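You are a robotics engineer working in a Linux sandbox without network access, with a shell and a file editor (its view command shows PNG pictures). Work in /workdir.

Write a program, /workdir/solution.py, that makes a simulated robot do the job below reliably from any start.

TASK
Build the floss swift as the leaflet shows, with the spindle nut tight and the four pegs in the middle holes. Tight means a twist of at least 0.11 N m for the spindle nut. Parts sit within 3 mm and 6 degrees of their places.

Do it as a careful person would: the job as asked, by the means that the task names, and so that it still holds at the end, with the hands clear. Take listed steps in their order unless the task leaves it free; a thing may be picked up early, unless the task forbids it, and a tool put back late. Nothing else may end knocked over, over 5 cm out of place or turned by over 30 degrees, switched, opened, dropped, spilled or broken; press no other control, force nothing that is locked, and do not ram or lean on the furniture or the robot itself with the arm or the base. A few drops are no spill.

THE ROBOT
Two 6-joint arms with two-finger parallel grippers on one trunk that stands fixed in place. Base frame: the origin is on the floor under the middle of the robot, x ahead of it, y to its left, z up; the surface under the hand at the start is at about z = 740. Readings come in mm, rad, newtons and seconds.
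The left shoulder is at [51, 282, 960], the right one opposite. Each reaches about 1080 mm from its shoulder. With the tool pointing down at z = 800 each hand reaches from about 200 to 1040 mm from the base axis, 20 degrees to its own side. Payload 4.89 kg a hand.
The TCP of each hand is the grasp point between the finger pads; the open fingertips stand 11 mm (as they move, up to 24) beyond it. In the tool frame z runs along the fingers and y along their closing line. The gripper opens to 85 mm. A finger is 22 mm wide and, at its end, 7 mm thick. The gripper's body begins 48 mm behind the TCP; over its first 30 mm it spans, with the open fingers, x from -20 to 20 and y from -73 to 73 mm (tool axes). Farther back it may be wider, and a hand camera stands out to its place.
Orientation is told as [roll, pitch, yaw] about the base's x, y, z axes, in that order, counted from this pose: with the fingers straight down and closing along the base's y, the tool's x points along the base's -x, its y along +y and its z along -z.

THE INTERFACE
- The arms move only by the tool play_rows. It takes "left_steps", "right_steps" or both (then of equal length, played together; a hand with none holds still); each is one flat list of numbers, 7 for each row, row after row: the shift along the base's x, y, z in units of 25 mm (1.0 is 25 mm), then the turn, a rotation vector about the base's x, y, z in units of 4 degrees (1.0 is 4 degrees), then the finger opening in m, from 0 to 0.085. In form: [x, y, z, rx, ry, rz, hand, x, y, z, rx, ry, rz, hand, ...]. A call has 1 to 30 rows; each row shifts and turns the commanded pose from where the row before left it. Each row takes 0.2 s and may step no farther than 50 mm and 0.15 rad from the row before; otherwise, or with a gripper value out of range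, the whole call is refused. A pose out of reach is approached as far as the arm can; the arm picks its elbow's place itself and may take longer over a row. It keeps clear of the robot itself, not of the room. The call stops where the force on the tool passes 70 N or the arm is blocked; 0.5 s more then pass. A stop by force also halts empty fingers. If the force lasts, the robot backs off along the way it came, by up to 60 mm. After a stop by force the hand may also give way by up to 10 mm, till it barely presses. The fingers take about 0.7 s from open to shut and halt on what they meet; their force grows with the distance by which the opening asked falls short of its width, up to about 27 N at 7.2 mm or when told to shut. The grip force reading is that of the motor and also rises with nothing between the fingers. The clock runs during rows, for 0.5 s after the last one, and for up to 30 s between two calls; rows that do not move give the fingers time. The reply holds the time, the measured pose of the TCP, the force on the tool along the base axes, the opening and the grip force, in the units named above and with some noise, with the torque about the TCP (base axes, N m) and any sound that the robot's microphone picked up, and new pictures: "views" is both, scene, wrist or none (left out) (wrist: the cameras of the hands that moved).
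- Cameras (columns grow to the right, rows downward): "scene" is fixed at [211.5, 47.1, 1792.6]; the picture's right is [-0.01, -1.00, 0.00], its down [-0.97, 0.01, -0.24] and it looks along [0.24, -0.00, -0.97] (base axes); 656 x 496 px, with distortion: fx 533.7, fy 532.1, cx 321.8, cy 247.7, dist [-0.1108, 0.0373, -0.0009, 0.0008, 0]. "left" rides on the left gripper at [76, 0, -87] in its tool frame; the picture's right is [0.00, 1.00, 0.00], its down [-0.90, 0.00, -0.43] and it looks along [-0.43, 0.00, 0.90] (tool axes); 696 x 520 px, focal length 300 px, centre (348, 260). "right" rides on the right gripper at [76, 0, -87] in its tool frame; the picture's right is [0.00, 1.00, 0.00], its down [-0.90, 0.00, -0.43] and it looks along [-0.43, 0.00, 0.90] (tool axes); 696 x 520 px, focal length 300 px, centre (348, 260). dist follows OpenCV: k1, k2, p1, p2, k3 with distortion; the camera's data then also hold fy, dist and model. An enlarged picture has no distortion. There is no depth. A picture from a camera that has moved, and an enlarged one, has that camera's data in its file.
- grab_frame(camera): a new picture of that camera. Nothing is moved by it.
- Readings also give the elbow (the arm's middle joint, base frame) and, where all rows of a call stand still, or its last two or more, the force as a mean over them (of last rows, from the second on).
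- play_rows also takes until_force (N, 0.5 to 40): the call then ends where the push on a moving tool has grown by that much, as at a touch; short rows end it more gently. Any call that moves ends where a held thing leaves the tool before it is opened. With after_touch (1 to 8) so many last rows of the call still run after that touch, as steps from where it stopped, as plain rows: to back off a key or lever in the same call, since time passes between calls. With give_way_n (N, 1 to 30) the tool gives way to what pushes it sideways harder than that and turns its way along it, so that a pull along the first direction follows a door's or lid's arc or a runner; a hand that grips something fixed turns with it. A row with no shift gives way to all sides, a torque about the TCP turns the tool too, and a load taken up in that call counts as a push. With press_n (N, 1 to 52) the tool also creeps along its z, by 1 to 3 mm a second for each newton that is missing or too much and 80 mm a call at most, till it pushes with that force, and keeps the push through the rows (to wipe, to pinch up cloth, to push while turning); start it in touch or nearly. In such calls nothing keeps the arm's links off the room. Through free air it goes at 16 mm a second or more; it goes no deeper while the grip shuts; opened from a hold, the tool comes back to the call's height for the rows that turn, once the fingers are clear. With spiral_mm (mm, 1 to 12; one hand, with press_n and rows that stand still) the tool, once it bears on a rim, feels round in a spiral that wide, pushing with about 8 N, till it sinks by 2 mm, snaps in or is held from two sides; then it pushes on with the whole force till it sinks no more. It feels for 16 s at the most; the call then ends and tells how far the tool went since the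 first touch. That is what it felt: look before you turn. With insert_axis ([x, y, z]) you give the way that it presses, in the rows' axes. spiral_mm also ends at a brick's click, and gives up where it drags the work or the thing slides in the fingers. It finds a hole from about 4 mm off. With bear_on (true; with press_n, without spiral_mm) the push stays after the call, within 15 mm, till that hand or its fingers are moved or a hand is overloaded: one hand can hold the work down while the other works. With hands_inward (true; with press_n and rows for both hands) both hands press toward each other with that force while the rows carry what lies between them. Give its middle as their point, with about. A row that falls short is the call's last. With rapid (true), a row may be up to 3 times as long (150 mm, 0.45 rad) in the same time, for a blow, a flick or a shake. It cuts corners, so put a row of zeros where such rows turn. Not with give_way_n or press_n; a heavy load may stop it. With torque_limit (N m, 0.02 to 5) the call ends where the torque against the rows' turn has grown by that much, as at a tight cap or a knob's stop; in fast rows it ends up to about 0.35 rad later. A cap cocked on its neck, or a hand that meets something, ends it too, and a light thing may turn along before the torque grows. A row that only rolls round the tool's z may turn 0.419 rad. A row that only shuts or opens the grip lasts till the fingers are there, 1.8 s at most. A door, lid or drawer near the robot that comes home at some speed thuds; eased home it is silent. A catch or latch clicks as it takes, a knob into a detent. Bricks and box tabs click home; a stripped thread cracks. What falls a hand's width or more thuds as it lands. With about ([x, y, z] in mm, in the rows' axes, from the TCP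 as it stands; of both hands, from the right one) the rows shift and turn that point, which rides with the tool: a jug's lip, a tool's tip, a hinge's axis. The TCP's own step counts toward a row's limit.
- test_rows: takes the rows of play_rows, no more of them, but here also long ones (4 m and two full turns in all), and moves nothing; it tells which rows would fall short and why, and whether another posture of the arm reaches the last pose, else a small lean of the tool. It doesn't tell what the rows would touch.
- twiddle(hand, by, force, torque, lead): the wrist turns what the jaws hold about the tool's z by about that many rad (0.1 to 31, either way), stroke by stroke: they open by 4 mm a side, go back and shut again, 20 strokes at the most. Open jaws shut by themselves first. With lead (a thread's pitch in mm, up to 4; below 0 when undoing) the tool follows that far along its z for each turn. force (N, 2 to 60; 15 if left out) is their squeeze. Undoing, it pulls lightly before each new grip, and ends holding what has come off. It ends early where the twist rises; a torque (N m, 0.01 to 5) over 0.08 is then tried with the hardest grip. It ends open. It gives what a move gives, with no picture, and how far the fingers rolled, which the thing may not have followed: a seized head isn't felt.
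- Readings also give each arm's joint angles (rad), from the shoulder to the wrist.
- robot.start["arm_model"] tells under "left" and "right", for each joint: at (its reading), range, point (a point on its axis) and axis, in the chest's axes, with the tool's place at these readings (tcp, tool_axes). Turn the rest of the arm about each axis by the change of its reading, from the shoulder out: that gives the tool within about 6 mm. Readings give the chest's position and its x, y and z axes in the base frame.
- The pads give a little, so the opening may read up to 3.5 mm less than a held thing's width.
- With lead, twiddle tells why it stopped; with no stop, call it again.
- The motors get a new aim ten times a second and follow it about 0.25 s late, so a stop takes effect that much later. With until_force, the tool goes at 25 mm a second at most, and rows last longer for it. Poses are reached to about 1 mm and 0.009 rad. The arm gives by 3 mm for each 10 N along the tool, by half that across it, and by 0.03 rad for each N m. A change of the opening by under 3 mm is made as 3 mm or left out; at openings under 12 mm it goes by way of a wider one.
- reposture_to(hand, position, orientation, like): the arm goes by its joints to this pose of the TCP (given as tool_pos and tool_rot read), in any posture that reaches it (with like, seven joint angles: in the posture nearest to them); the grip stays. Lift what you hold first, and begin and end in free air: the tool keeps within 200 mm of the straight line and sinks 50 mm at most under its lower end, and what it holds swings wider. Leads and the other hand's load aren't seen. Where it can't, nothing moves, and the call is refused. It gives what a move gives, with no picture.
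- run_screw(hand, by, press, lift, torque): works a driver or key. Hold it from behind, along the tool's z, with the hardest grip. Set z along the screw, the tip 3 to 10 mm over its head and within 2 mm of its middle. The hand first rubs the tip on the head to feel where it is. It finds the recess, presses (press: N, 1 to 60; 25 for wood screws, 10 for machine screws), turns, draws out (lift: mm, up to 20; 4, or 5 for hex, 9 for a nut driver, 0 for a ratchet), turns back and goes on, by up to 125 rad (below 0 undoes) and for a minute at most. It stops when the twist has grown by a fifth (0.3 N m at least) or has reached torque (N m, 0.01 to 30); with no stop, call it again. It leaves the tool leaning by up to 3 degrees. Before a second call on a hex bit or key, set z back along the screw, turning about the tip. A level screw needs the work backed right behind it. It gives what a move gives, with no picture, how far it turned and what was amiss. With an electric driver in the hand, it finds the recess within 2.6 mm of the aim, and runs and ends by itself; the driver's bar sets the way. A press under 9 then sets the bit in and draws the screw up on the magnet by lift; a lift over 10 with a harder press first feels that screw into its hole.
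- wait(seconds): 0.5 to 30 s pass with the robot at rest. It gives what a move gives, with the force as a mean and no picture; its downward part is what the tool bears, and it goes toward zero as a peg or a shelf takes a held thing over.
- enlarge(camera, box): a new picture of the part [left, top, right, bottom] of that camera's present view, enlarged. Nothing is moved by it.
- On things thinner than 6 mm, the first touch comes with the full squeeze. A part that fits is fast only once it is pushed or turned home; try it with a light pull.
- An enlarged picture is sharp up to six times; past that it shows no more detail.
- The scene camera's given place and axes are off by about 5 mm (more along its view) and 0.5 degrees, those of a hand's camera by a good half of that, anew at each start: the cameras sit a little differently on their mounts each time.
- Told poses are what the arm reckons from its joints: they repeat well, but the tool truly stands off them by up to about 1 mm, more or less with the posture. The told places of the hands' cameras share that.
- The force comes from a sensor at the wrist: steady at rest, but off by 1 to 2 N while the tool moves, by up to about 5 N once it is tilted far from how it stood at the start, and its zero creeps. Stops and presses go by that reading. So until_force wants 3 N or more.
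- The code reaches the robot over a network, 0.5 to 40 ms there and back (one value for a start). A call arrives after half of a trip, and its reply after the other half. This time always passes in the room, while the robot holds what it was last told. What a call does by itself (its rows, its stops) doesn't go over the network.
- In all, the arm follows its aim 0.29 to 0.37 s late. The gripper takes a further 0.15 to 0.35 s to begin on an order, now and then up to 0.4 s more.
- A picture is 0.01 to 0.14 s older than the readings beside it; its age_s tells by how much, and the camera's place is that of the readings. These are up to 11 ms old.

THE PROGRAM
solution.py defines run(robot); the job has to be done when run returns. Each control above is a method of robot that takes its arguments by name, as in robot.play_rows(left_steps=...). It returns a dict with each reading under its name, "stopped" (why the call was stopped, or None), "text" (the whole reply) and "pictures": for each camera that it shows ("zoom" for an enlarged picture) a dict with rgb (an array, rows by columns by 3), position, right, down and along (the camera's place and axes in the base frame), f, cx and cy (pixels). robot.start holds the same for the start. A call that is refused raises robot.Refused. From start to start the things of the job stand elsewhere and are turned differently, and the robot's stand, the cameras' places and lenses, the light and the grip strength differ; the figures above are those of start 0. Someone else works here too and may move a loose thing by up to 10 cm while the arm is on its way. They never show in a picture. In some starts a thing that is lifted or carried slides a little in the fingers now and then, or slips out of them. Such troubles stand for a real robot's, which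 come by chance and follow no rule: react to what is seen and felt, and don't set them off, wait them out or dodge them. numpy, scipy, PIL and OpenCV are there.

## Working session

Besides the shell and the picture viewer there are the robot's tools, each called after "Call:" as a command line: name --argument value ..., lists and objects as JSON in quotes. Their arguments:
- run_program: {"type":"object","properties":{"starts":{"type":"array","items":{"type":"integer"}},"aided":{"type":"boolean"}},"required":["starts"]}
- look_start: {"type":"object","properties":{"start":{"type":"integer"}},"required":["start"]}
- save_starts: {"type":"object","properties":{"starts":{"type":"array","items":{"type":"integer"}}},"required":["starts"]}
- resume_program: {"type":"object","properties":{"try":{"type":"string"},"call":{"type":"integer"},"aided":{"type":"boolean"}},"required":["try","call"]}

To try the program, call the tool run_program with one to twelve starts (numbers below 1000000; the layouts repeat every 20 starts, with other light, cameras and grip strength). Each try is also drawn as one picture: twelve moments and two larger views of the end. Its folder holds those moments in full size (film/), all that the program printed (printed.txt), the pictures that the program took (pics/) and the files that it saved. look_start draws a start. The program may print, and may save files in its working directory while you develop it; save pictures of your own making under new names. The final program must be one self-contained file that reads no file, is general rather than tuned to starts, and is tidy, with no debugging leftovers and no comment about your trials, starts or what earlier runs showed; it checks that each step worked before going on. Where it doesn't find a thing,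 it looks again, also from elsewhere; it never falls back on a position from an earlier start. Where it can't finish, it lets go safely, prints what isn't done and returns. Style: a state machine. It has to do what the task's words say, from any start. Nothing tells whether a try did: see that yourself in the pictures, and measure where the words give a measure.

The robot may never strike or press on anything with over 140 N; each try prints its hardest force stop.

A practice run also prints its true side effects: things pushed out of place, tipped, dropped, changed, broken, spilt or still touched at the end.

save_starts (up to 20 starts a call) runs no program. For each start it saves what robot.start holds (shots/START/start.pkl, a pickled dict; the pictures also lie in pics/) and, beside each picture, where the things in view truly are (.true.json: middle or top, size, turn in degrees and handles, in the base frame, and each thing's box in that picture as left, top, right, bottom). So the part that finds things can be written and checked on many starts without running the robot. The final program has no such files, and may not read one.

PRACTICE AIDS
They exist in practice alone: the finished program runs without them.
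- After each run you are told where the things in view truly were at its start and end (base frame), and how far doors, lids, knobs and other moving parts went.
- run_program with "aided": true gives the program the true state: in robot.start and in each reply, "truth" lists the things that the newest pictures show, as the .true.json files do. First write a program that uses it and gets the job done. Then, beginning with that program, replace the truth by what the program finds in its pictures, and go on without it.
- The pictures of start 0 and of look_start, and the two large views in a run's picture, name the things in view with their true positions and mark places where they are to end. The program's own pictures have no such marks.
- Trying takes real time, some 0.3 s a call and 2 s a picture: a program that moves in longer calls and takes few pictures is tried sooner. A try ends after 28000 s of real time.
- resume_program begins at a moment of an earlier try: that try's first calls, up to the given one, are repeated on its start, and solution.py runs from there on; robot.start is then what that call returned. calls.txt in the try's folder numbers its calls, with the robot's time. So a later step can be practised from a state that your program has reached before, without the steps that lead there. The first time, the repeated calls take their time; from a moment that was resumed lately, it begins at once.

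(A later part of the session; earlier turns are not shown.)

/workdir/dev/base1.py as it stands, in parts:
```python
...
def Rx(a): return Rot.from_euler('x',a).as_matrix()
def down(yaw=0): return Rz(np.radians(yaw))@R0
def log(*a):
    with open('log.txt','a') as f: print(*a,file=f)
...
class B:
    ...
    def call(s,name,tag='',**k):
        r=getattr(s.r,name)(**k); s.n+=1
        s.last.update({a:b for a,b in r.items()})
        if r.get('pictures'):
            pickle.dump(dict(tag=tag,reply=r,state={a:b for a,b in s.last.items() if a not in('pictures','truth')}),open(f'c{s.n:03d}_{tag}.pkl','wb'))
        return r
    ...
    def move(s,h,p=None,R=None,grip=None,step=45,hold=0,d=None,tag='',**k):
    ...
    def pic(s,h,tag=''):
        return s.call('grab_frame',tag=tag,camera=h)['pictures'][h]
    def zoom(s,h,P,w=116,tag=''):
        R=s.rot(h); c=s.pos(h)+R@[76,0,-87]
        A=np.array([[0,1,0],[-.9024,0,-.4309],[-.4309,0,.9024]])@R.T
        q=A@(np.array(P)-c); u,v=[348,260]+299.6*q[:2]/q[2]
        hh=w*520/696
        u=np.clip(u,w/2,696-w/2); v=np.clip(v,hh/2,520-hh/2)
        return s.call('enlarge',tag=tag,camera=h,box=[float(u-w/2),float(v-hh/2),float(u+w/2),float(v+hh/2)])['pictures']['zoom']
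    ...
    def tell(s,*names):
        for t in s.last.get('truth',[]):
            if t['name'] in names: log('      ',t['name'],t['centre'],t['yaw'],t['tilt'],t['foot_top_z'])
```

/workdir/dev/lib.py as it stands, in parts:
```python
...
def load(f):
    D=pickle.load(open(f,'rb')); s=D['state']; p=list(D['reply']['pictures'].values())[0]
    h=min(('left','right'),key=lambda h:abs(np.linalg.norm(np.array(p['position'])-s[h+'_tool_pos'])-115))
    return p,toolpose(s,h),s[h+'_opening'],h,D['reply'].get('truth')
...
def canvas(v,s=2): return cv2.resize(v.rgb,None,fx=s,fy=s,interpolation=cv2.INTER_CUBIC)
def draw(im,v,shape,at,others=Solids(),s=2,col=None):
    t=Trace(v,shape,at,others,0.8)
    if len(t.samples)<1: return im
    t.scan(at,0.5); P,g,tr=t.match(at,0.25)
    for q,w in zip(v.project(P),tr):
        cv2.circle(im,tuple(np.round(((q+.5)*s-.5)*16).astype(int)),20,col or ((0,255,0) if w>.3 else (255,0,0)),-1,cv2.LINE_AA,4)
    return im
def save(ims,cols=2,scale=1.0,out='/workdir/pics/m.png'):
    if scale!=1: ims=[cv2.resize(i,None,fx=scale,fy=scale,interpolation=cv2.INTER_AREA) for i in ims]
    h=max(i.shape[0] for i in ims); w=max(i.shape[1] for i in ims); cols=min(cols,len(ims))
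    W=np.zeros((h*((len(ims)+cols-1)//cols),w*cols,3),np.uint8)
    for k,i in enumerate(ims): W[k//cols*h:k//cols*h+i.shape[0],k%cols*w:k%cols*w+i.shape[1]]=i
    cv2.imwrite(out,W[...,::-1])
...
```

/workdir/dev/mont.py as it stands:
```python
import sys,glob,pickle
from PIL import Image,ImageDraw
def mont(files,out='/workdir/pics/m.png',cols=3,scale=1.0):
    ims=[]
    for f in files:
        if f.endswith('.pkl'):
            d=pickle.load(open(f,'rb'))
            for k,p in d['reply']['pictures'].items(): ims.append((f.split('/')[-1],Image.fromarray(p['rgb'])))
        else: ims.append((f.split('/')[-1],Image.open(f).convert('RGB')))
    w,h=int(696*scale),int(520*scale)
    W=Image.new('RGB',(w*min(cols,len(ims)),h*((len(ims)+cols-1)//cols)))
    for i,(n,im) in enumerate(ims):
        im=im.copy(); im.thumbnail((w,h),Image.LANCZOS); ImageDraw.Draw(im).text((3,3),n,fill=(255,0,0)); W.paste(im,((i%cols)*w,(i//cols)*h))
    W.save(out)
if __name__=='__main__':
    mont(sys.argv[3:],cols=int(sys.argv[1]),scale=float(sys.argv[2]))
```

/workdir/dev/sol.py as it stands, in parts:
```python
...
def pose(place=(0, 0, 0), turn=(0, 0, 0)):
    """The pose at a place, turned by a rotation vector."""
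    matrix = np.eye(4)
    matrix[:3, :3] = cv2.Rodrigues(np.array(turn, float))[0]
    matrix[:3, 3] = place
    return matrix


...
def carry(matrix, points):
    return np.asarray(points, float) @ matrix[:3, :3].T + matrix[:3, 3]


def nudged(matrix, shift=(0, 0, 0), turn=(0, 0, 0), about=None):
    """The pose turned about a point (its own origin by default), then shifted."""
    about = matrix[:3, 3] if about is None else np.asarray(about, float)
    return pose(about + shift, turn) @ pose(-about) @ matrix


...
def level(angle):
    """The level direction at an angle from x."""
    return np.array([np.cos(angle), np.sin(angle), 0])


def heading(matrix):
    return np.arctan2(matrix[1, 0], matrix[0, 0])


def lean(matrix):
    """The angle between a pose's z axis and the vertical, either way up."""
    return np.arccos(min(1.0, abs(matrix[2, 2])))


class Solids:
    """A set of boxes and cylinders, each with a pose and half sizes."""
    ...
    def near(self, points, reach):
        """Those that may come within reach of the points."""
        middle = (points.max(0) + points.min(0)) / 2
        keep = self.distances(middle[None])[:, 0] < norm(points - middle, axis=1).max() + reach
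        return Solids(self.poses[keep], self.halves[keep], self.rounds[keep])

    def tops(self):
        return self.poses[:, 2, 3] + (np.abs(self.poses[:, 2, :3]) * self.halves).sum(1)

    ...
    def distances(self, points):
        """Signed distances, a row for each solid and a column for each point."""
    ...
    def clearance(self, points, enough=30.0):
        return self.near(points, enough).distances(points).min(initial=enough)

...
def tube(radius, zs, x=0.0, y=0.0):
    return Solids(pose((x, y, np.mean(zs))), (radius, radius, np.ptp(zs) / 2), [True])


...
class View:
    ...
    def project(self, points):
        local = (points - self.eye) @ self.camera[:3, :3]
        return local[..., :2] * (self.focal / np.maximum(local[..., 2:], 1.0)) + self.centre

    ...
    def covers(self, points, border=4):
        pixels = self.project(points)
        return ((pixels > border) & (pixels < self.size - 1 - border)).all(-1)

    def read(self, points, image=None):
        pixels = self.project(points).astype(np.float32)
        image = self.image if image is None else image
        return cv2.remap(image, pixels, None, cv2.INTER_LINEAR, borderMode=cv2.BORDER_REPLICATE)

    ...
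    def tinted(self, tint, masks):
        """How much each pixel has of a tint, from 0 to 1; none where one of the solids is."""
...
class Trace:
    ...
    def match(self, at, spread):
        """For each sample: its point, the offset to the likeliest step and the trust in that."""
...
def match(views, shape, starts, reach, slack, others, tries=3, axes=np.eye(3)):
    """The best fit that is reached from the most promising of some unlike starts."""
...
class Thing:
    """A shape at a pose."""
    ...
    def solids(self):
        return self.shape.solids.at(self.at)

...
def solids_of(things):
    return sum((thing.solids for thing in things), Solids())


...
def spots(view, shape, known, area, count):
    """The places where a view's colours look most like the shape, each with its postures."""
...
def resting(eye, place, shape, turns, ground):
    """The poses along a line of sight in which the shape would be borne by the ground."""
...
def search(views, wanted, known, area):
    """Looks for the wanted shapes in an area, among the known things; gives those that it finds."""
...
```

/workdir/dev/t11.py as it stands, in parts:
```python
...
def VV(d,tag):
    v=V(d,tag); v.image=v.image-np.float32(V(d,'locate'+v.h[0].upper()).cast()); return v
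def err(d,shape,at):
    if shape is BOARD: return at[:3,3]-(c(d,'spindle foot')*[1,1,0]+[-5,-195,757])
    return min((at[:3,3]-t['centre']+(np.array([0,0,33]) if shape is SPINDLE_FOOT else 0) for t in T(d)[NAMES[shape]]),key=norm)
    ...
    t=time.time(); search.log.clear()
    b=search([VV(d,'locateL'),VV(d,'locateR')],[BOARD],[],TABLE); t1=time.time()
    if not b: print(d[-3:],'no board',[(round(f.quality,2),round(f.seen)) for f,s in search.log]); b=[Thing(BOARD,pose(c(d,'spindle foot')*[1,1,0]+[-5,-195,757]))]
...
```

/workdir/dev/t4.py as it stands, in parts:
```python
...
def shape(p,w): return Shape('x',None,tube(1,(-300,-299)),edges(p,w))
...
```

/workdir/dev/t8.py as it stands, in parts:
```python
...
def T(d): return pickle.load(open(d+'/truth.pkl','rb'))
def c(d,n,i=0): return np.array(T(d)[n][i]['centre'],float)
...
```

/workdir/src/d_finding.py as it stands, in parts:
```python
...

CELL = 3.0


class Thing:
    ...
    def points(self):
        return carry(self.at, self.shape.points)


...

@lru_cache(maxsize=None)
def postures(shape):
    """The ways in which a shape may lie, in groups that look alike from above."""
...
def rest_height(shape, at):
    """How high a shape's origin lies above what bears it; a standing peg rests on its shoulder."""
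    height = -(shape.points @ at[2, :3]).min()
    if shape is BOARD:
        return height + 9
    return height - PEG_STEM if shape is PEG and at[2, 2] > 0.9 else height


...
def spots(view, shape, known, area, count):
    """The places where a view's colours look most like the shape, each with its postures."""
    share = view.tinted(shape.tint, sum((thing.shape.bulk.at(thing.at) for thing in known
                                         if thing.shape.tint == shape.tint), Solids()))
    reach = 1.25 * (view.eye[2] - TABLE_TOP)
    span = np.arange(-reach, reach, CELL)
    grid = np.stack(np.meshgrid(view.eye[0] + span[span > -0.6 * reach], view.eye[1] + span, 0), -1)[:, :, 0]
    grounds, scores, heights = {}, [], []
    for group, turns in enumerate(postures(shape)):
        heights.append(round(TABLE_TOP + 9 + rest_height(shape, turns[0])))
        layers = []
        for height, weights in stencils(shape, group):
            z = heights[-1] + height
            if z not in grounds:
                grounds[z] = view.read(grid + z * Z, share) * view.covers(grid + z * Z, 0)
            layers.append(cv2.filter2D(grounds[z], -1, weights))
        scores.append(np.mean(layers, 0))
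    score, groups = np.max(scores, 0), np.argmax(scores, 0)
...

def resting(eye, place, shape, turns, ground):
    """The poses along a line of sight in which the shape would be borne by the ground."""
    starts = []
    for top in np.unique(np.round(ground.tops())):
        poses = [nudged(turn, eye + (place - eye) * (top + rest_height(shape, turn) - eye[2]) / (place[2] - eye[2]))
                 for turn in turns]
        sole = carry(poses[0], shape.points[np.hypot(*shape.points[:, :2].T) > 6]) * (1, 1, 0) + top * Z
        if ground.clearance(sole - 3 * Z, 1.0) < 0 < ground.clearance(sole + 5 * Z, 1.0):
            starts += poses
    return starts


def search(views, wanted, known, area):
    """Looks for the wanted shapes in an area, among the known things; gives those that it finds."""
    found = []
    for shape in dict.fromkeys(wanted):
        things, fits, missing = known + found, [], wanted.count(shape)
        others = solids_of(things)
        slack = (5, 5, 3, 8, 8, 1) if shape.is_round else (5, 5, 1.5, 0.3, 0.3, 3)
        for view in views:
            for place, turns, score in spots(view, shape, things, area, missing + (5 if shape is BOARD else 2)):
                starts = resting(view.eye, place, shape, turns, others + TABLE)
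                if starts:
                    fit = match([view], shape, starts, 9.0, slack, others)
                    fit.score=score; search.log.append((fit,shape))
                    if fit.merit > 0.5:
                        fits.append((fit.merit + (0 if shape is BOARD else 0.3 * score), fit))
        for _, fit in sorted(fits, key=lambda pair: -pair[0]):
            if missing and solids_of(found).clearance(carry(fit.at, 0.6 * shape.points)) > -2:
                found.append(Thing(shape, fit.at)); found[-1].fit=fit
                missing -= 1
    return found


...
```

View /workdir/pics/m.png

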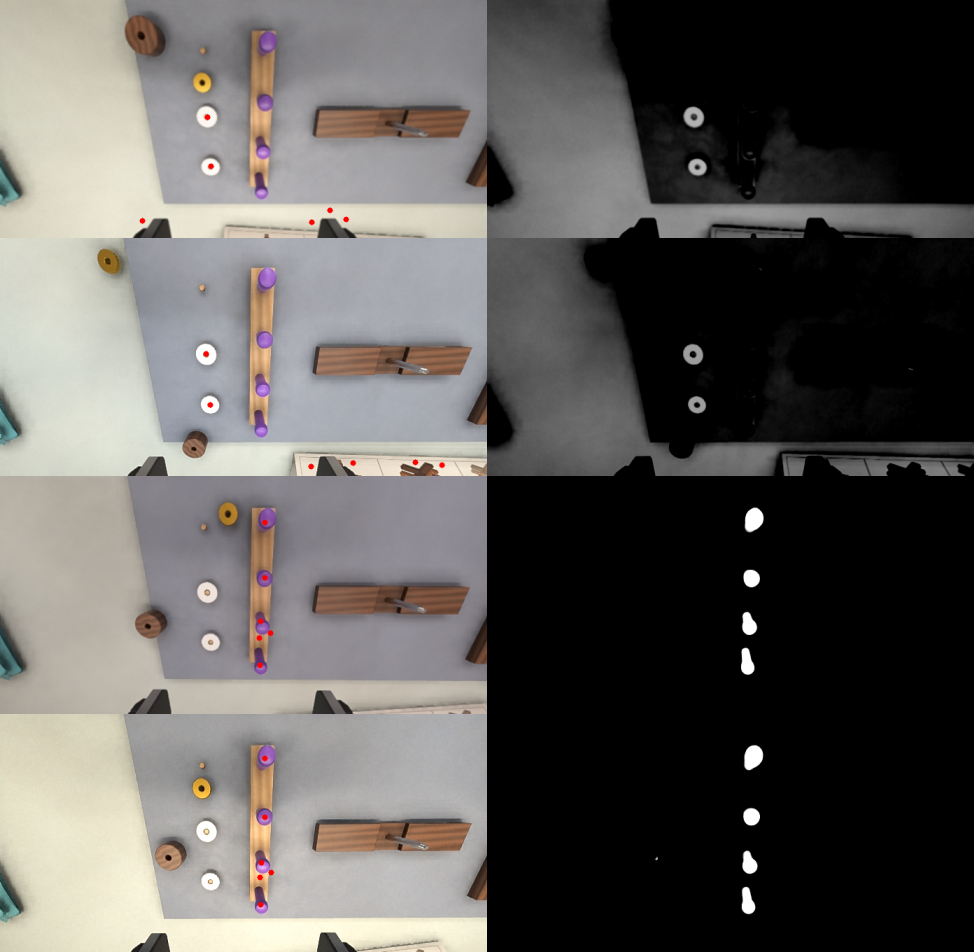

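```bash
cd /workdir; python - <<'E'
s=open('src/d_finding.py').read()
s=s.replace("round(TABLE_TOP + 9 + rest_height(shape, turns[0]))","round(TABLE_TOP + 9 - carry(turns[0], shape.points)[:, 2].min())")
s=s.replace("""        sole = carry(poses[0], shape.points[np.hypot(*shape.points[:, :2].T) > 6]) * (1, 1, 0) + top * Z
        if ground.clearance(sole - 3 * Z, 1.0) < 0 < ground.clearance(sole + 5 * Z, 1.0):
            starts += poses
""","""        sole = carry(poses[0], shape.points) * (1, 1, 0) + top * Z
        below, above = ((ground.near(sole, 6).distances(sole + rise * Z) < 0).any(0).mean() for rise in (-3, 4))
        if below > above + 0.05 and above < 0.2:
            starts += poses
""")
s=s.replace("if fit.merit > 0.5:","if fit.merit > (0.6 if shape.tint in ('wood', 'white') else 0.45):")
s=s.replace("(0 if shape is BOARD else 0.3 * score)","(0 if shape is BOARD else 0.6 * score)")
open('src/d_finding.py','w').write(s)
E
cd dev; python t11.py
```

```text
100 t 1.1 3.7 board [-2. -1. -1.] missing [] wrong [] sides [-1, 1, -1] tilt [0, 10]
101 t 1.0 4.5 board [ 1. -1.  1.] missing ['peg'] wrong [('washer', [-1, 1, 5], 0.8)] sides [-1, -1, 1] tilt [1, 27]
102 t 1.0 3.4 board [-0.  2. -1.] missing [] wrong [] sides [-1, -1, 1] tilt [0, 8]
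103 t 1.0 3.8 board [ 1. -1. -1.] missing ['spindle nut', 'peg'] wrong [] sides [-1, 1, -1] tilt [15]
104 t 1.1 3.7 board [-1.  0. -1.] missing ['spindle nut', 'peg'] wrong [] sides [-1, -1, 1] tilt [17]
105 t 1.1 4.2 board [-2. -1. -1.] missing ['peg'] wrong [('spindle nut', [1, 4, 11], 0.67)] sides [-1, -1, 1] tilt [1, 58]
106 t 1.0 4.5 board [ 1.  0. -0.] missing ['peg'] wrong [] sides [-1, 1, -1] tilt [1, 28]
107 t 1.1 5.0 board [ 0. -1. -0.] missing ['peg'] wrong [] sides [-1, -1, 1] tilt [22, 23]
108 t 1.2 4.0 board [-0. -1. -0.] missing [] wrong [] sides [-1, 1, -1] tilt [1, 83]
109 t 0.9 3.9 board [1. 0. 0.] missing ['peg'] wrong [] sides [-1, 1, -1] tilt [1, 3]
110 t 1.0 3.5 board [0. 0. 0.] missing [] wrong [] sides [-1, -1, 1] tilt [1, 10]
111 t 1.0 4.6 board [ 1.  0. -0.] missing ['arm'] wrong [] sides [-1, 1] tilt [1, 26]
112 t 1.0 3.6 board [-0. -1. -1.] missing [] wrong [] sides [-1, 1, -1] tilt [0, 3]
113 t 0.9 3.9 board [ 2. -1.  0.] missing ['peg'] wrong [] sides [-1, -1, 1] tilt [16, 3]
114 t 1.0 4.0 board [-3. -1.  0.] missing [] wrong [] sides [-1, 1, -1] tilt [2, 9]
115 t 1.0 4.0 board [-0.  0. -1.] missing [] wrong [] sides [-1, 1, -1] tilt [2, 26]
116 t 1.0 4.2 board [2. 1. 0.] missing [] wrong [] sides [-1, -1, 1] tilt [1, 27]
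117 t 1.1 4.6 board [ 1. -0. -0.] missing ['peg'] wrong [] sides [-1, 1, -1] tilt [1, 26]
118 t 1.1 4.1 board [-0. -1. -0.] missing ['peg'] wrong [] sides [-1, -1, 1] tilt [3, 23]
119 t 1.1 3.7 board [0. 1. 0.] missing ['spindle nut', 'peg'] wrong [] sides [-1, -1, 1] tilt [0]
('arm', False) 41 [0.25 0.31 0.37 0.54 0.55 0.36 0.45 0.45 0.49 0.55]
('arm', True) 39 [0.82 0.84 0.9  0.92 0.94 0.82 0.99 1.   1.   1.  ]
('board', False) 198 [0.08 0.25 0.39 0.62 0.85 0.36 0.43 0.69 0.94 0.99]
('board', True) 40 [0.6  0.69 0.79 0.86 0.88 0.51 0.64 0.71 0.78 0.84]
('cross foot', False) 45 [0.14 0.32 0.46 0.51 0.56 0.35 0.41 0.83 0.87 0.89]
('cross foot', True) 20 [0.8  0.82 0.85 0.87 0.89 0.65 0.97 0.99 1.   1.  ]
('hub', False) 43 [0.37 0.47 0.61 0.74 0.76 0.36 0.4  0.49 0.64 0.72]
('hub', True) 20 [0.63 0.65 0.77 0.83 0.84 0.57 0.71 0.81 0.97 0.99]
('peg', False) 51 [0.16 0.2  0.28 0.35 0.41 0.37 0.38 0.46 0.67 0.7 ]
('peg', True) 69 [0.55 0.64 0.74 0.79 0.8  0.66 0.69 0.83 0.92 0.93]
('spindle foot', False) 79 [0.14 0.27 0.38 0.58 0.61 0.39 0.41 0.47 0.99 1.  ]
('spindle foot', True) 40 [0.65 0.72 0.81 0.86 0.88 0.77 0.93 0.94 0.94 0.95]
('spindle nut', True) 17 [0.55 0.62 0.69 0.8  0.82 0.5  0.7  0.85 0.91 0.92]
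('washer', False) 120 [0.   0.   0.3  0.45 0.58 0.15 0.18 0.22 0.28 0.53]
('washer', True) 40 [0.75 0.8  0.83 0.84 0.84 0.42 0.46 0.58 0.7  0.76]
```

```bash
cd /workdir/dev; cat > t12.py <<'E'
from t11 import *
for k,shape,tag in ((11,ARM,'surveyL'),(1,PEG,'surveyR'),(3,PEG,'surveyR')):
    d=RUNS[k]; b=[Thing(BOARD,pose(c(d,'spindle foot')*[1,1,0]+[-5,-195,757]))]; v=VV(d,tag); area=box((-250,215),(-500,900),(-50,50)).at(b[0].at)
    for place,turns,score in spots(v,shape,b,area,6):
        st=resting(v.eye,place,shape,turns,solids_of(b)+TABLE)
        print(d[-3:],place.round(),round(float(score),2),len(turns),[round(s[2,3]) for s in st[::len(turns)]], err(d,shape,pose(place)).round())
for d in RUNS:
    search.log.clear(); search([VV(d,'locateL'),VV(d,'locateR')],[BOARD],[],TABLE)
    print(d[-3:],[(float(round(f.merit,2)),round(f.seen),err(d,BOARD,f.at).astype(int).tolist()[:2],round(heading(f.at)/DEGREE)) for f,s in search.log if f.merit>.62])
E
python t12.py
```

```text
111 [552. 331. 757.] 1.0 6 [757] [-1.  1.  0.]
111 [555. 391. 757.] 0.82 6 [748] [-3. -4.  9.]
111 [549. -23. 757.] 0.71 6 [757] [  -4. -353.    0.]
111 [564. 196. 757.] 0.7 6 [757] [  11. -134.    0.]
111 [747. 625. 757.] 0.51 6 [748] [189. 230.   9.]
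111 [702. 331. 757.] 0.45 6 [757] [149.   1.   0.]
101 [ 467. -142.  788.] 0.91 1 [788, 790] [ 2.  3. -2.]
101 [ 401. -142.  788.] 0.86 1 [788, 790] [-4.  3. -2.]
101 [ 533. -142.  788.] 0.73 1 [788, 790] [ 8.  3. -2.]
101 [ 617. -139.  758.] 0.67 6 [772, 774] [ 32.   6. -32.]
101 [ 557. -130.  758.] 0.45 6 [772, 774] [-28.  15. -32.]
101 [ 380. -121.  758.] 0.38 6 [772, 774] [-25.  24. -32.]
103 [ 516. -193.  788.] 0.88 1 [788, 790] [ 1.  2. -2.]
103 [ 453. -193.  788.] 0.82 1 [788, 790] [-2.  2. -2.]
103 [ 579. -193.  788.] 0.72 1 [788, 790] [ 4.  2. -2.]
103 [ 663. -190.  758.] 0.67 6 [772, 774] [ 28.   5. -32.]
103 [ 606. -181.  758.] 0.46 6 [772, 774] [-29.  14. -32.]
103 [ 429. -172.  758.] 0.39 6 [772, 774] [-26.  23. -32.]
100 [(0.76, 152, [-1, 0], 0), (0.69, 137, [0, 0], 0)]
101 [(0.63, 144, [1, 384], -180), (0.84, 145, [1, 0], 0), (0.79, 139, [0, 0], 0), (0.66, 132, [1, 389], 180)]
102 [(0.84, 108, [0, 1], 0), (0.81, 104, [0, 0], 0)]
103 [(0.78, 143, [0, 0], 0), (0.8, 151, [0, 0], 0), (0.62, 135, [-1, 457], -180)]
104 [(0.78, 146, [0, 0], 0), (0.77, 151, [0, 0], 0), (0.66, 151, [1, 388], 180)]
105 [(0.64, 186, [-1, 387], -180), (0.77, 187, [-1, 0], 0), (0.72, 166, [0, 0], 0), (0.75, 156, [1, 389], 180)]
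106 [(0.71, 128, [-3, 0], 0), (0.79, 159, [0, 0], 0)]
107 [(0.67, 154, [-3, 459], -180), (0.66, 185, [-3, 524], -180), (0.69, 167, [0, 391], -180), (0.87, 158, [0, 0], 0), (0.83, 187, [0, 1], 0), (0.67, 187, [0, 392], -180), (0.85, 187, [0, 390], -180)]
108 [(0.63, 154, [0, 384], -180), (0.8, 154, [0, -1], 0), (0.74, 145, [0, 0], 0)]
109 [(0.79, 116, [0, 0], 0), (0.81, 115, [1, 0], 0)]
110 [(0.66, 140, [0, 394], 180), (0.85, 137, [0, 0], 0), (0.82, 141, [0, 0], 0)]
111 [(0.7, 146, [0, 394], -180), (0.82, 146, [0, 0], 0), (0.86, 131, [1, 0], 0)]
112 [(0.83, 129, [0, 0], 0), (0.77, 113, [0, 0], 0)]
113 [(0.75, 106, [1, -1], 0), (0.65, 104, [0, 0], 0)]
114 [(0.77, 186, [-3, 0], 0), (0.68, 166, [-1, -1], 0), (0.65, 157, [0, 383], 180)]
115 [(0.8, 117, [0, 0], 0), (0.62, 103, [0, 0], 0)]
116 [(0.62, 180, [1, 390], -180), (0.87, 180, [1, 0], 0), (0.88, 170, [2, 1], 0), (0.79, 171, [2, 389], 180)]
117 [(0.62, 175, [0, 391], -180), (0.75, 177, [1, 387], -180), (0.84, 177, [0, 0], 0)]
118 [(0.86, 129, [0, 0], 0), (0.64, 129, [0, 389], 180), (0.83, 113, [0, 0], 0)]
119 [(0.8, 104, [0, 0], 0), (0.73, 104, [0, 0], 0)]
```

```bash
cd /workdir; python - <<'E'
s=open('src/d_finding.py').read()
a=s.index('@lru_cache(maxsize=None)\ndef postures'); b=s.index('def resting(')
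s=s[:a]+'''def yawed(sides, step, offsets):
    return [[pose(turn=(yaw + offset) * DEGREE * Z) @ side for offset in offsets for side in sides]
            for yaw in range(0, 180, step)]


@lru_cache(maxsize=None)
def postures(shape, lying):
    """The ways in which a shape may stand or lie, in groups that look alike from above."""
    if shape is PEG:
        return yawed([pose(turn=way * 90 * DEGREE * Y) for way in (-1, 1)], 15, (0, -5, 5)) if lying else [[pose()]]
    if lying:
        return []
    if shape.is_round:
        return [[pose()] + [pose(turn=tilt * DEGREE * level(way * DEGREE)) for tilt in (22, 50, 90)
                            for way in (range(0, 180, 20) if tilt == 90 else range(0, 360, 45))]]
    return yawed({BOARD: [pose(), AROUND], SPINDLE_FOOT: [pose()]}.get(shape, [pose(), OVER]), 5, (0, -1.7, 1.7))


def rest_height(shape, at):
    """How high a shape's origin lies above what bears it; a standing peg rests on its shoulder."""
    height = -(shape.points @ at[2, :3]).min()
    if shape is BOARD:
        return height + 9
    return height - PEG_STEM if shape is PEG and at[2, 2] > 0.9 else height


@lru_cache(maxsize=None)
def stencils(shape, lying, group):
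    """Level cuts through a shape: each one's height, and weights for its inside and its rim."""
    at = postures(shape, lying)[group][0]
    points, cuts = carry(at, shape.points), []
    xs, ys = (CELL * np.arange(-n, n + 1) for n in (np.abs(points[:, :2]).max(0) / CELL).astype(int) + 4)
    for height in (-20, 0, 20) if np.ptp(points[:, 2]) > 50 else (0,):
        grid = np.stack(np.meshgrid(xs, ys, height), -1).reshape(-1, 3)
        gap = shape.bulk.at(at).distances(grid).min(0).reshape(len(ys), len(xs))
        inside, rim = gap < 0, (gap > 4) & (gap < 10)
        cuts.append((height, np.float32(inside / inside.sum() - rim / rim.sum())))
    return cuts


def spots(view, shape, known, area, count):
    """The places where a view's colours look most like the shape, with postures and scores."""
    share = view.tinted(shape.tint, sum((thing.shape.bulk.at(thing.at) for thing in known
                                         if thing.shape.tint == shape.tint), Solids()))
    reach = 1.25 * (view.eye[2] - TABLE_TOP)
    span = np.arange(-reach, reach, CELL)
    grid = np.stack(np.meshgrid(view.eye[0] + span, view.eye[1] + span, 0), -1)[:, :, 0]
    inside = area.distances(grid.reshape(-1, 3) + TABLE_TOP * Z).reshape(grid.shape[:2]) <= 0

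    @lru_cache(maxsize=None)
    def ground(z):
        return view.read(grid + z * Z, share) * view.covers(grid + z * Z, 0)

    for lying in (False, True):
        groups = postures(shape, lying)
        heights = [round(TABLE_TOP + 9 - carry(turns[0], shape.points)[:, 2].min()) for turns in groups]
        scores = np.array([np.mean([cv2.filter2D(ground(height + rise), -1, weights)
                                    for rise, weights in stencils(shape, lying, group)], 0)
                           for group, height in enumerate(heights)] + [0 * ground(TABLE_TOP)])
        score = scores.max(0) * inside
        for _ in range(count):
            row, column = np.unravel_index(score.argmax(), score.shape)
            if score[row, column] < (0.1 if shape.tint == 'white' else 0.4):
                break
            group = scores[:, row, column].argmax()
            place = grid[row, column] + heights[group] * Z
            yield place, groups[group], score[row, column]
            outline = carry(pose(place) @ groups[group][0], shape.points)[:, :2] - grid[0, 0, :2]
            outline = cv2.convexHull(np.int32(outline / CELL))
            cv2.fillConvexPoly(score, outline, 0)
            cv2.polylines(score, [outline], True, 0, 4)


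'''+s[b:]
s=s.replace("missing + (5 if shape is BOARD else 2)","missing + 2").replace("(0 if shape is BOARD else 0.6 * score)","0.6 * score")
open('src/d_finding.py','w').write(s)
s=open('dev/t11.py').read()
s=s.replace("    b=search([VV(d,'locateL'),VV(d,'locateR')],[BOARD],[],TABLE);","    vs=[VV(d,'locateL'),VV(d,'locateR')]; pl=max((s for v in vs for s in spots(v,PEG,[],TABLE,1)),key=lambda s:s[2])[0]\n    b=search(vs,[BOARD],[],tube(130,(700,800),*pl[:2]));")
open('dev/t11.py','w').write(s)
E
cd dev; python t11.py; cat > t12.py <<'E'
from t11 import *
d=RUNS[11]; b=[Thing(BOARD,pose(c(d,'spindle foot')*[1,1,0]+[-5,-195,757]))]; v=VV(d,'surveyL'); area=box((-250,215),(-500,900),(-50,50)).at(b[0].at)
search.log.clear(); search([v],[ARM,ARM],b,area)
im=canvas(v)
for f,s in search.log: print(six(f.at),f.quality,f.seen)
draw(im,v,ARM,search.log[1][0].at,solids_of(b))
save([im[:640,700:1300]])
E
python t12.py
```

```text
100 t 1.1 3.9 board [-2. -1. -1.] missing [] wrong [] sides [-1, 1, -1] tilt [0, 10]
101 t 1.0 4.6 board [ 1. -1.  1.] missing [] wrong [('washer', [-1, 1, 5], 0.8)] sides [-1, -1, 1] tilt [1, 27]
102 t 1.0 4.0 board [ 0. -0.  0.] missing [] wrong [] sides [-1, 1, -1] tilt [0, 4]
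103 t 1.1 3.9 board [ 1. -1. -1.] missing ['spindle nut'] wrong [] sides [-1, 1, -1] tilt [15]
104 t 1.1 3.8 board [-1.  0. -1.] missing ['spindle nut'] wrong [] sides [-1, -1, 1] tilt [17]
105 t 1.0 4.2 board [-2. -1. -1.] missing [] wrong [('spindle nut', [1, 4, 11], 0.67)] sides [-1, -1, 1] tilt [1, 58]
106 t 1.1 4.7 board [ 1.  0. -0.] missing [] wrong [] sides [-1, 1, -1] tilt [1, 28]
107 t 1.0 4.4 board [ 0. -1. -0.] missing [] wrong [] sides [-1, -1, 1] tilt [22, 23]
108 t 1.1 4.4 board [-0. -1. -0.] missing [] wrong [] sides [-1, 1, -1] tilt [1, 83]
109 t 1.0 4.3 board [1. 0. 0.] missing [] wrong [] sides [-1, 1, -1] tilt [1, 3]
110 t 1.1 4.1 board [ 0. -0.  1.] missing [] wrong [] sides [-1, 1, -1] tilt [1, 10]
111 t 1.1 4.7 board [ 1.  0. -0.] missing ['arm'] wrong [] sides [-1, 1] tilt [1, 26]
112 t 1.0 3.8 board [-0. -1. -1.] missing [] wrong [] sides [-1, 1, -1] tilt [0, 3]
113 t 1.0 3.8 board [ 2. -1.  0.] missing [] wrong [] sides [-1, -1, 1] tilt [16, 3]
114 t 1.0 4.4 board [-3. -1.  0.] missing [] wrong [] sides [-1, 1, -1] tilt [2, 9]
115 t 1.0 4.3 board [-0.  0. -1.] missing [] wrong [] sides [-1, 1, -1] tilt [2, 26]
116 t 1.0 4.1 board [ 1.  0. -1.] missing [] wrong [] sides [-1, -1, 1] tilt [1, 27]
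117 t 0.9 4.7 board [ 1. -0. -0.] missing [] wrong [] sides [-1, 1, -1] tilt [1, 26]
118 t 1.1 4.4 board [-0. -1. -0.] missing [] wrong [] sides [-1, -1, 1] tilt [3, 23]
119 t 1.1 3.8 board [0. 1. 0.] missing ['spindle nut'] wrong [] sides [-1, -1, 1] tilt [0]
('arm', False) 40 [0.25 0.31 0.37 0.54 0.55 0.44 0.45 0.45 0.49 0.55]
('arm', True) 39 [0.82 0.84 0.89 0.92 0.94 0.82 0.99 1.   1.   1.  ]
('board', False) 17 [0.2  0.23 0.29 0.33 0.36 0.41 0.41 0.45 0.5  0.87]
('board', True) 40 [0.6  0.69 0.79 0.86 0.88 0.51 0.64 0.71 0.78 0.84]
('cross foot', False) 40 [0.36 0.38 0.47 0.51 0.56 0.44 0.79 0.84 0.87 0.89]
('cross foot', True) 20 [0.8  0.82 0.85 0.88 0.89 0.65 0.97 0.99 1.   1.  ]
('hub', False) 38 [0.37 0.47 0.6  0.74 0.75 0.41 0.42 0.51 0.66 0.72]
('hub', True) 20 [0.63 0.65 0.77 0.83 0.84 0.57 0.71 0.81 0.97 0.99]
('peg', False) 28 [0.25 0.27 0.31 0.4  0.57 0.41 0.44 0.66 0.68 0.7 ]
('peg', True) 103 [0.28 0.31 0.74 0.79 0.8  0.42 0.48 0.71 0.9  0.93]
('spindle foot', False) 78 [0.14 0.28 0.38 0.58 0.61 0.41 0.41 0.63 0.99 1.  ]
('spindle foot', True) 40 [0.65 0.73 0.82 0.86 0.88 0.77 0.93 0.94 0.94 0.95]
('spindle nut', True) 17 [0.54 0.62 0.69 0.8  0.82 0.5  0.7  0.85 0.91 0.92]
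('washer', False) 120 [0.   0.   0.29 0.46 0.58 0.15 0.18 0.22 0.28 0.53]
('washer', True) 40 [0.75 0.8  0.83 0.84 0.84 0.42 0.46 0.58 0.7  0.76]
[ 551.6   330.45  756.51 -179.98   -0.04    0.09] 0.9633275280085838 257.4368558999955
[556.74 394.76 747.41   0.01   0.03   2.71] 0.9854910928418767 304.37413261208474
[544.58 -25.64 755.93   0.09  -0.08  90.1 ] 0.3037114432133742 256.16829006087397
[568.85 199.67 758.1  179.96   0.1    0.04] 0.3788293367279596 257.4368558999955
```

```bash
cd /workdir/dev; cat > t12.py <<'E'
from t11 import *
d=RUNS[11]; vs=[VV(d,'locateL'),VV(d,'locateR')]; pl=max((s for v in vs for s in spots(v,PEG,[],TABLE,1)),key=lambda s:s[2])[0]
b=search(vs,[BOARD],[],tube(130,(700,800),*pl[:2])); v=VV(d,'surveyL'); area=box((-250,215),(-500,900),(-50,50)).at(b[0].at)
print(six(b[0].at), b[0].solids.tops())
F=search([v],[SPINDLE_FOOT,CROSS_FOOT],b,area)
for place,turns,score in spots(v,ARM,b+F,area,4):
    st=resting(v.eye,place,ARM,turns,solids_of(b+F)+TABLE); print(place,score,heading(turns[0])/DEGREE,[s[:3,3] for s in st[::6]])
E
python t12.py
```

```text
[ 546.44 -194.72  756.8    -0.25    0.01   -0.05] [749.58 764.88 757.18 758.18 763.17 758.17 763.15]
[552.22 331.27 757.  ] 1.0 0.0 []
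[555.22 391.27 757.  ] 0.8166681 0.0 [array([556.96, 395.82, 748.  ])]
[747.22 625.27 757.  ] 0.5097859 0.0 [array([754.09, 636.07, 748.  ])]
[702.22 331.27 757.  ] 0.4476222 0.0 []
```

```bash
cd /workdir; python - <<'E'
s=open('src/d_finding.py').read()
s=s.replace("""        slack = (5, 5, 3, 8, 8, 1) if shape.is_round else (5, 5, 1.5, 0.3, 0.3, 3)
""","""        slack = (5, 5, 3, 8, 8, 1) if shape.is_round else LYING_FLAT
""").replace("CELL = 3.0\n","CELL = 3.0\nLYING_FLAT = (5, 5, 0.5, 0.03, 0.03, 3)\n")
open('src/d_finding.py','w').write(s)
E
cd dev; cat > t12.py <<'E'
from t11 import *
ims=[]
for k in (0,1,5,8):
    d=RUNS[k]; v=VV(d,'nut'); p=c(d,'spindle nut'); t=time.time()
    st=[nudged(m,p+[2,-2,z]) for m in postures(NUT,False)[0] for z in (0,)]
    f=match([v],NUT,st,9,(5,5,3,10,10,1),BOARD.solids.at(pose(c(d,'spindle foot')*[1,1,0]+[-5,-195,757])))
    print(six(f.at)-np.r_[p,0,0,0],lean(f.at)/DEGREE,f.quality,f.seen,time.time()-t)
    im=canvas(v,1); draw(im,v,NUT,f.at,s=1); q=v.project(p).astype(int); ims.append(im[max(0,q[1]-170):q[1]+170,max(0,q[0]-170):q[0]+170])
save(ims,4)
E
python t12.py; cat e6.py | head -60
```

```text
[ 0.69 -0.01  0.3   2.87 -1.48 -0.23] 3.2290583626474647 0.748053828014472 72.9876000692275 0.12165188789367676
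[ 1.06  0.23 -0.83 -0.56 -4.69 -0.  ] 4.721408982552856 0.763629192348996 80.84400652977851 0.10547542572021484
[-0.49 -0.34  0.79 53.63 -1.    0.45] 53.634836352992544 0.6565883113350924 90.11509256361751 0.10915565490722656
[ -0.31  -1.5    0.42   0.22 -15.26   0.03] 15.266072890348095 0.5364461162337313 72.9876000692275 0.11484026908874512
def run(robot):
    b=B(robot); L,h='left','right'
    S=np.array([500,99.5])
    N=('spindle nut','spindle foot')
    def roll(by,n,lead=1,hold=0,dz=0,**k):
        row=[0,0,(dz-lead*by/(2*np.pi))/25/n,0,0,-np.degrees(by)/4/n,b.grip[h]]
        r=b.call('play_rows',right_steps=[float(x) for x in row*n+[0,0,0,0,0,0,b.grip[h]]*hold],**k); b.show(h,'roll %.2f'%by); log('    j7',r['right_joint angles'][6]); return r
    log(b.last['text'])
    roll(2.0,6,torque_limit=0.15); b.pic(h); b.tell(*N)
    for i in range(6):
        b.move(h,grip=36,tag='open')
        roll(-4.8,12,lead=0)
        b.move(h,grip=0,tag='close')
        r=roll(4.8,12,torque_limit=0.15); b.pic(h); b.tell(*N)
    b.move(h,grip=36,tag='open')
    roll(-4.8,12,lead=0)
    b.move(h,grip=0,tag='close')
    b.sync(h)
    b.move(h,d=[0,0,-2.5],hold=2,tag='push')
    for i in range(12):
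        r=roll(0.4,3,hold=2); 
        if i%2==1: b.pic(h); b.tell(*N)
```

View /workdir/pics/m.png

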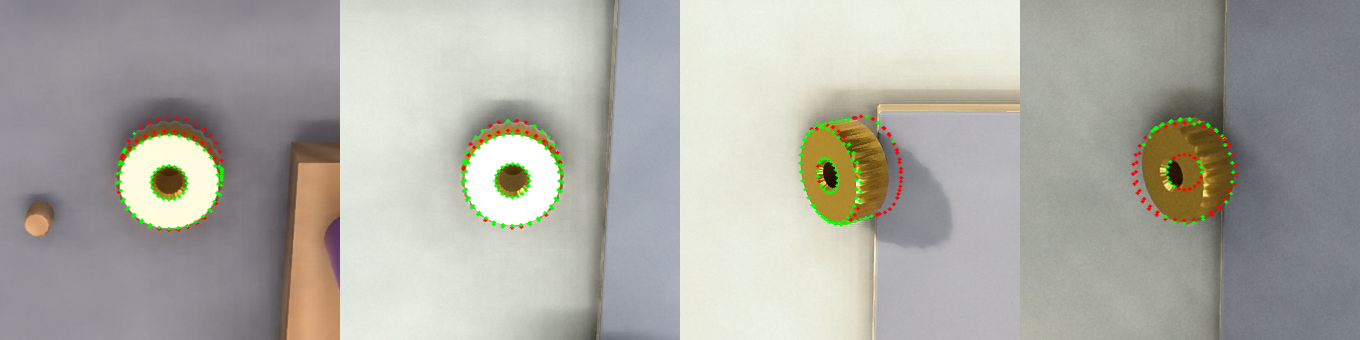

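```bash
cd /workdir/dev; ls ../runs/006_start0/*.pkl ../runs/008_start0/*.pkl ../runs/007_start0/*.pkl ../runs/011_start0/*.pkl| sed 's#../runs/##' | tr '\n' ' '; cat > t12.py <<'E'
from t11 import *
ims=[]
for k in (5,8,9):
    d=RUNS[k]; v=VV(d,'nut'); p=c(d,'spindle nut'); q=v.project(p).astype(int); ims.append(cv2.resize(v.rgb[q[1]-80:q[1]+80,q[0]-80:q[0]+80],None,fx=2.5,fy=2.5,interpolation=cv2.INTER_CUBIC))
    print(T(d)['spindle nut'])
save(ims,4)
E
python t12.py
```

```text
006_start0/c006_held.pkl 006_start0/c010_after.pkl 006_start0/c017_held.pkl 006_start0/c021_after.pkl 006_start0/c028_held.pkl 006_start0/c032_after.pkl 006_start0/c039_held.pkl 006_start0/c043_after.pkl 006_start0/c050_held.pkl 006_start0/c054_after.pkl 006_start0/c061_held.pkl 006_start0/c065_after.pkl 006_start0/c072_held.pkl 006_start0/c074_nut.pkl 007_start0/c002_tw.pkl 007_start0/c004_tw.pkl 007_start0/c006_tw.pkl 007_start0/c008_tw.pkl 007_start0/c010_tw.pkl 007_start0/c013_nut.pkl 007_start0/c017_peg.pkl 007_start0/c020_peg.pkl 007_start0/c023_peg.pkl 007_start0/c025_peg.pkl 007_start0/c027_.pkl 007_start0/c030_after.pkl 007_start0/c034_peg.pkl 007_start0/c037_peg.pkl 007_start0/c040_peg.pkl 007_start0/c042_peg.pkl 007_start0/c044_.pkl 007_start0/c047_after.pkl 008_start0/c002_.pkl 008_start0/c007_.pkl 008_start0/c012_.pkl 008_start0/c017_.pkl 008_start0/c022_.pkl 008_start0/c027_.pkl 008_start0/c032_.pkl 008_start0/c039_.pkl 008_start0/c042_.pkl 008_start0/c045_.pkl 008_start0/c048_.pkl 008_start0/c051_.pkl 008_start0/c054_.pkl 011_start0/c004_nut.pkl 011_start0/c009_peg.pkl 011_start0/c012_peg.pkl 011_start0/c014_peg.pkl 011_start0/c016_.pkl 011_start0/c019_after.pkl 011_start0/c024_peg.pkl 011_start0/c027_peg.pkl 011_start0/c029_peg.pkl 011_start0/c031_.pkl 011_start0/c034_after.pkl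 011_start0/c039_peg.pkl 011_start0/c042_peg.pkl 011_start0/c044_peg.pkl 011_start0/c046_.pkl 011_start0/c049_after.pkl [{'name': 'spindle nut', 'centre': [455.0, -277.0, 751.0], 'size': [26.0, 26.0, 14.0], 'yaw': 6.0, 'tilt': 54, 'foot_top_z': [735.0, 768.0]}]
[{'name': 'spindle nut', 'centre': [452.0, -328.0, 751.0], 'size': [26.0, 26.0, 14.0], 'yaw': -46.0, 'tilt': 49, 'foot_top_z': [733.0, 769.0]}]
[{'name': 'spindle nut', 'centre': [373.0, -296.0, 756.0], 'size': [26.0, 26.0, 14.0], 'yaw': 141.0, 'tilt': 0, 'foot_top_z': [749.0, 763.0]}]
```

View /workdir/pics/m.png

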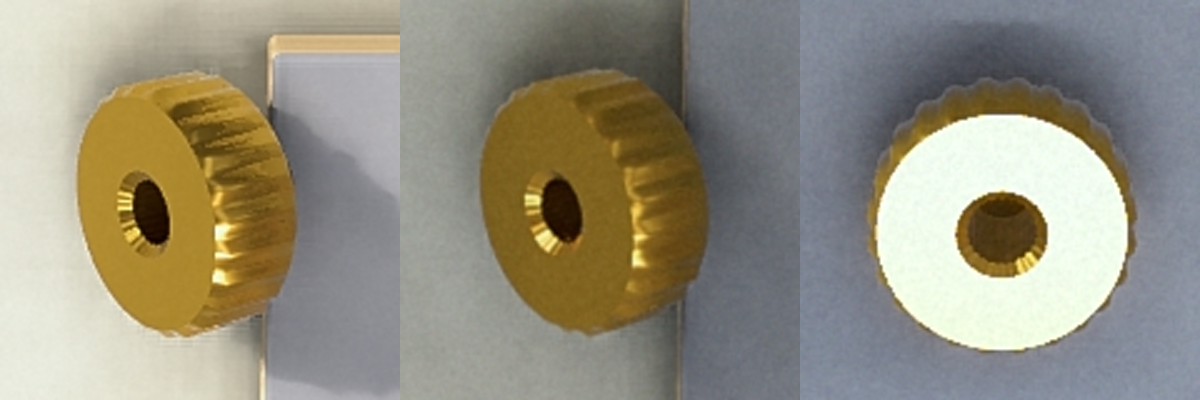

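```bash
cd /workdir/dev; ls ../pics | head -40; cat > t12.py <<'E'
from t11 import *
ims=[]
for f in ('011_start0/c004_nut','006_start0/c074_nut','006_start0/c072_held'):
    p=load(f'/workdir/runs/{f}.pkl')[0]; ims.append(p['rgb'])
for k in (3,19):
    d=RUNS[k]; v=VV(d,'locateL'); p=c(d,'spindle nut')
for k in (9,18):
    d=RUNS[k]; v=VV(d,'hub'); 
save(ims,3,.7)
E
python t12.py; grep -il leaf ../runs/00[2-5]*/solution.py; ls ../runs/003_start0/*.pkl ../runs/004_start0/*.pkl | sed 's#../runs/##' | tr '\n' ' '
```

```text
all0.png
all1.png
leaf.png
m.png
m2.png
parts.png
../runs/002_start11/solution.py
003_start0/c002_bars.pkl 003_start0/c004_cross.pkl 003_start0/c005_crosshole.pkl 003_start0/c007_arm.pkl 003_start0/c008_armhole.pkl 003_start0/c010_armholes.pkl 003_start0/c013_sp.pkl 003_start0/c014_sptop.pkl 003_start0/c015_notch.pkl 003_start0/c017_sp.pkl 003_start0/c018_sptop.pkl 003_start0/c020_sp.pkl 003_start0/c021_spside.pkl 003_start0/c024_small.pkl 003_start0/c026_washer.pkl 003_start0/c027_washer.pkl 003_start0/c028_hub.pkl 003_start0/c029_peg.pkl 003_start0/c030_nut.pkl 003_start0/c033_fing85.pkl 003_start0/c035_fing60.pkl 003_start0/c037_fing40.pkl 003_start0/c039_fing30.pkl 003_start0/c041_fing16.pkl 003_start0/c043_fing0.pkl ls: cannot access '../runs/004_start0/*.pkl': No such file or directory
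```

View /workdir/pics/m.png

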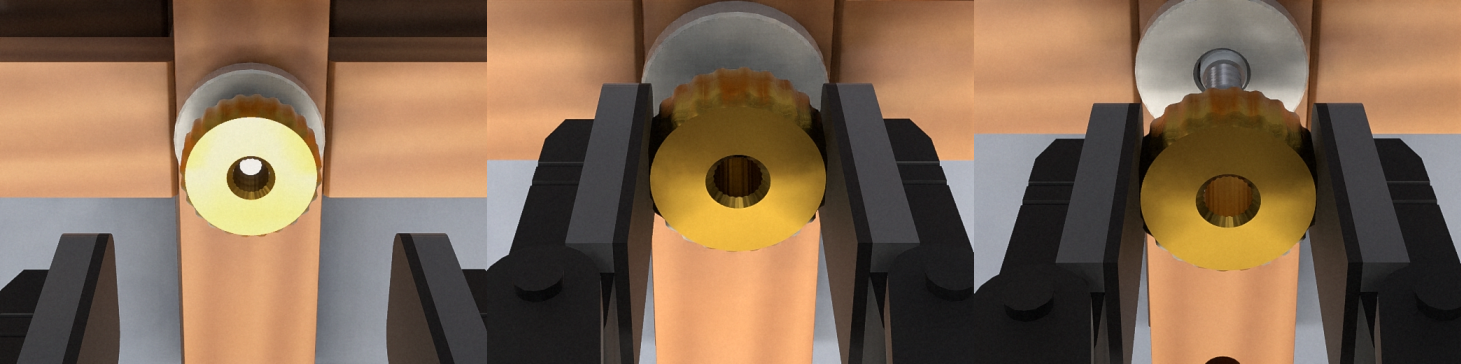

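```bash
cd /workdir; ls runs/002_start11/pics; python dev/mont.py 4 0.4 runs/002_start11/pics/*zoom.png
```

```text
000_left.json
000_left.png
000_right.json
000_right.png
000_scene.json
000_scene.png
001_zoom.json
001_zoom.png
002_zoom.json
002_zoom.png
003_zoom.json
003_zoom.png
004_zoom.json
004_zoom.png
005_zoom.json
005_zoom.png
006_zoom.json
006_zoom.png
007_zoom.json
007_zoom.png
008_zoom.json
008_zoom.png
009_left.json
009_left.png
```

View /workdir/pics/m.png

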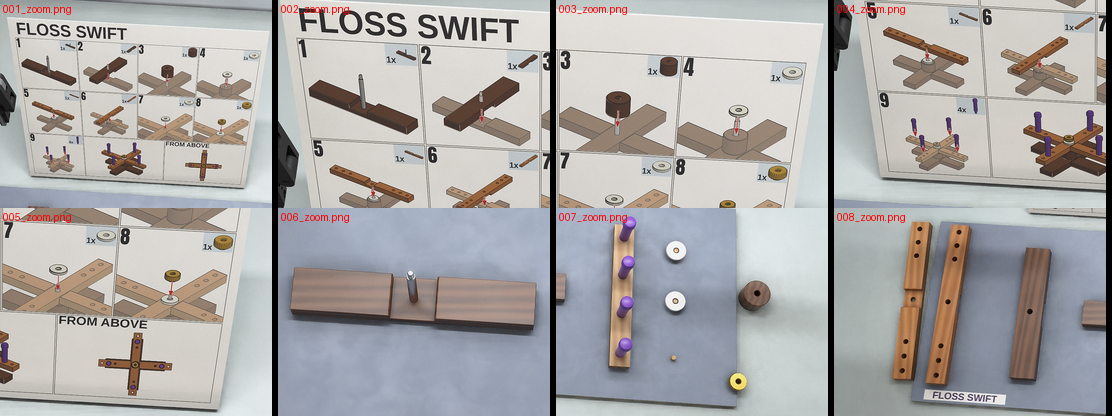

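```bash
cd /workdir; cat > dev/e12.py <<'E'
def run(robot):
    b=B(robot); L,R='left','right'
    b.move(L,[500,300,1050],down(0))
    b.move(R,[600,-150,1000]); b.move(R,[391,-141,850],down(0),grip=45)
    b.move(R,[391,-141,749+4+23.6],step=20); b.move(R,grip=0,tag='close'); b.move(R,[391,-141,900],step=20)
    b.move(L,[500,200,1000],down(-90),hold=2)
    b.move(R,[500,0,960],down(90),step=25); b.move(R,[500,125,965],Rx(np.radians(75))@down(90),step=15,hold=3)
    b.zoom(L,[500,142,960],116,'under'); b.tell('spindle nut')
    b.move(R,[500,0,960],down(90),step=20)
    b.move(R,[450,-200,900],down(0),step=30); b.move(R,[391,-141,850],step=30); b.move(R,[391,-141,749+4+24.5],step=20); b.move(R,grip=45); b.move(R,[391,-141,950]); b.move(R,[450,-400,1000])
    b.move(L,[495,295,900],down(0),grip=0); b.move(L,[520,295,767+24+4],hold=1); b.pic(L); b.tell('cross foot')
    b.move(L,d=[0,0,-10],step=1.5,until_force=3,tag='touch'); b.move(L,d=[0,0,-1.5],hold=2,tag='press')
    b.move(L,d=[0,-25,0],step=4,hold=2,tag='drag'); b.pic(L); b.tell('cross foot')
    b.move(L,[520,295,1000])
    def test(h,p,Rm,tag):
        dp=np.array(p,float)-b.cp[h]; w=Rot.from_matrix(Rm@b.cR[h].T).as_rotvec(); n=14
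        r=b.call('test_rows',**{h+'_steps':[float(x) for x in list(np.r_[dp/25/n,np.degrees(w)/4/n,.05])*n]}); log(tag,r['text'][:300].replace('\n',' '))
    for x in (400,550,700):
        test(L,[x,100,1000],Rx(np.radians(-88))@down(-90),f'L side {x}')
        test(L,[x,100,1000],Rx(np.radians(-88))@down(0),f'L side yaw0 {x}')
        test(R,[x,0,1000],Rx(np.radians(88))@down(90),f'R side {x}')
        test(R,[x,0,1000],Rx(np.radians(88))@down(0),f'R side yaw0 {x}')
E
cat dev/base1.py dev/e12.py > solution.py
```

```text
(no output)
```

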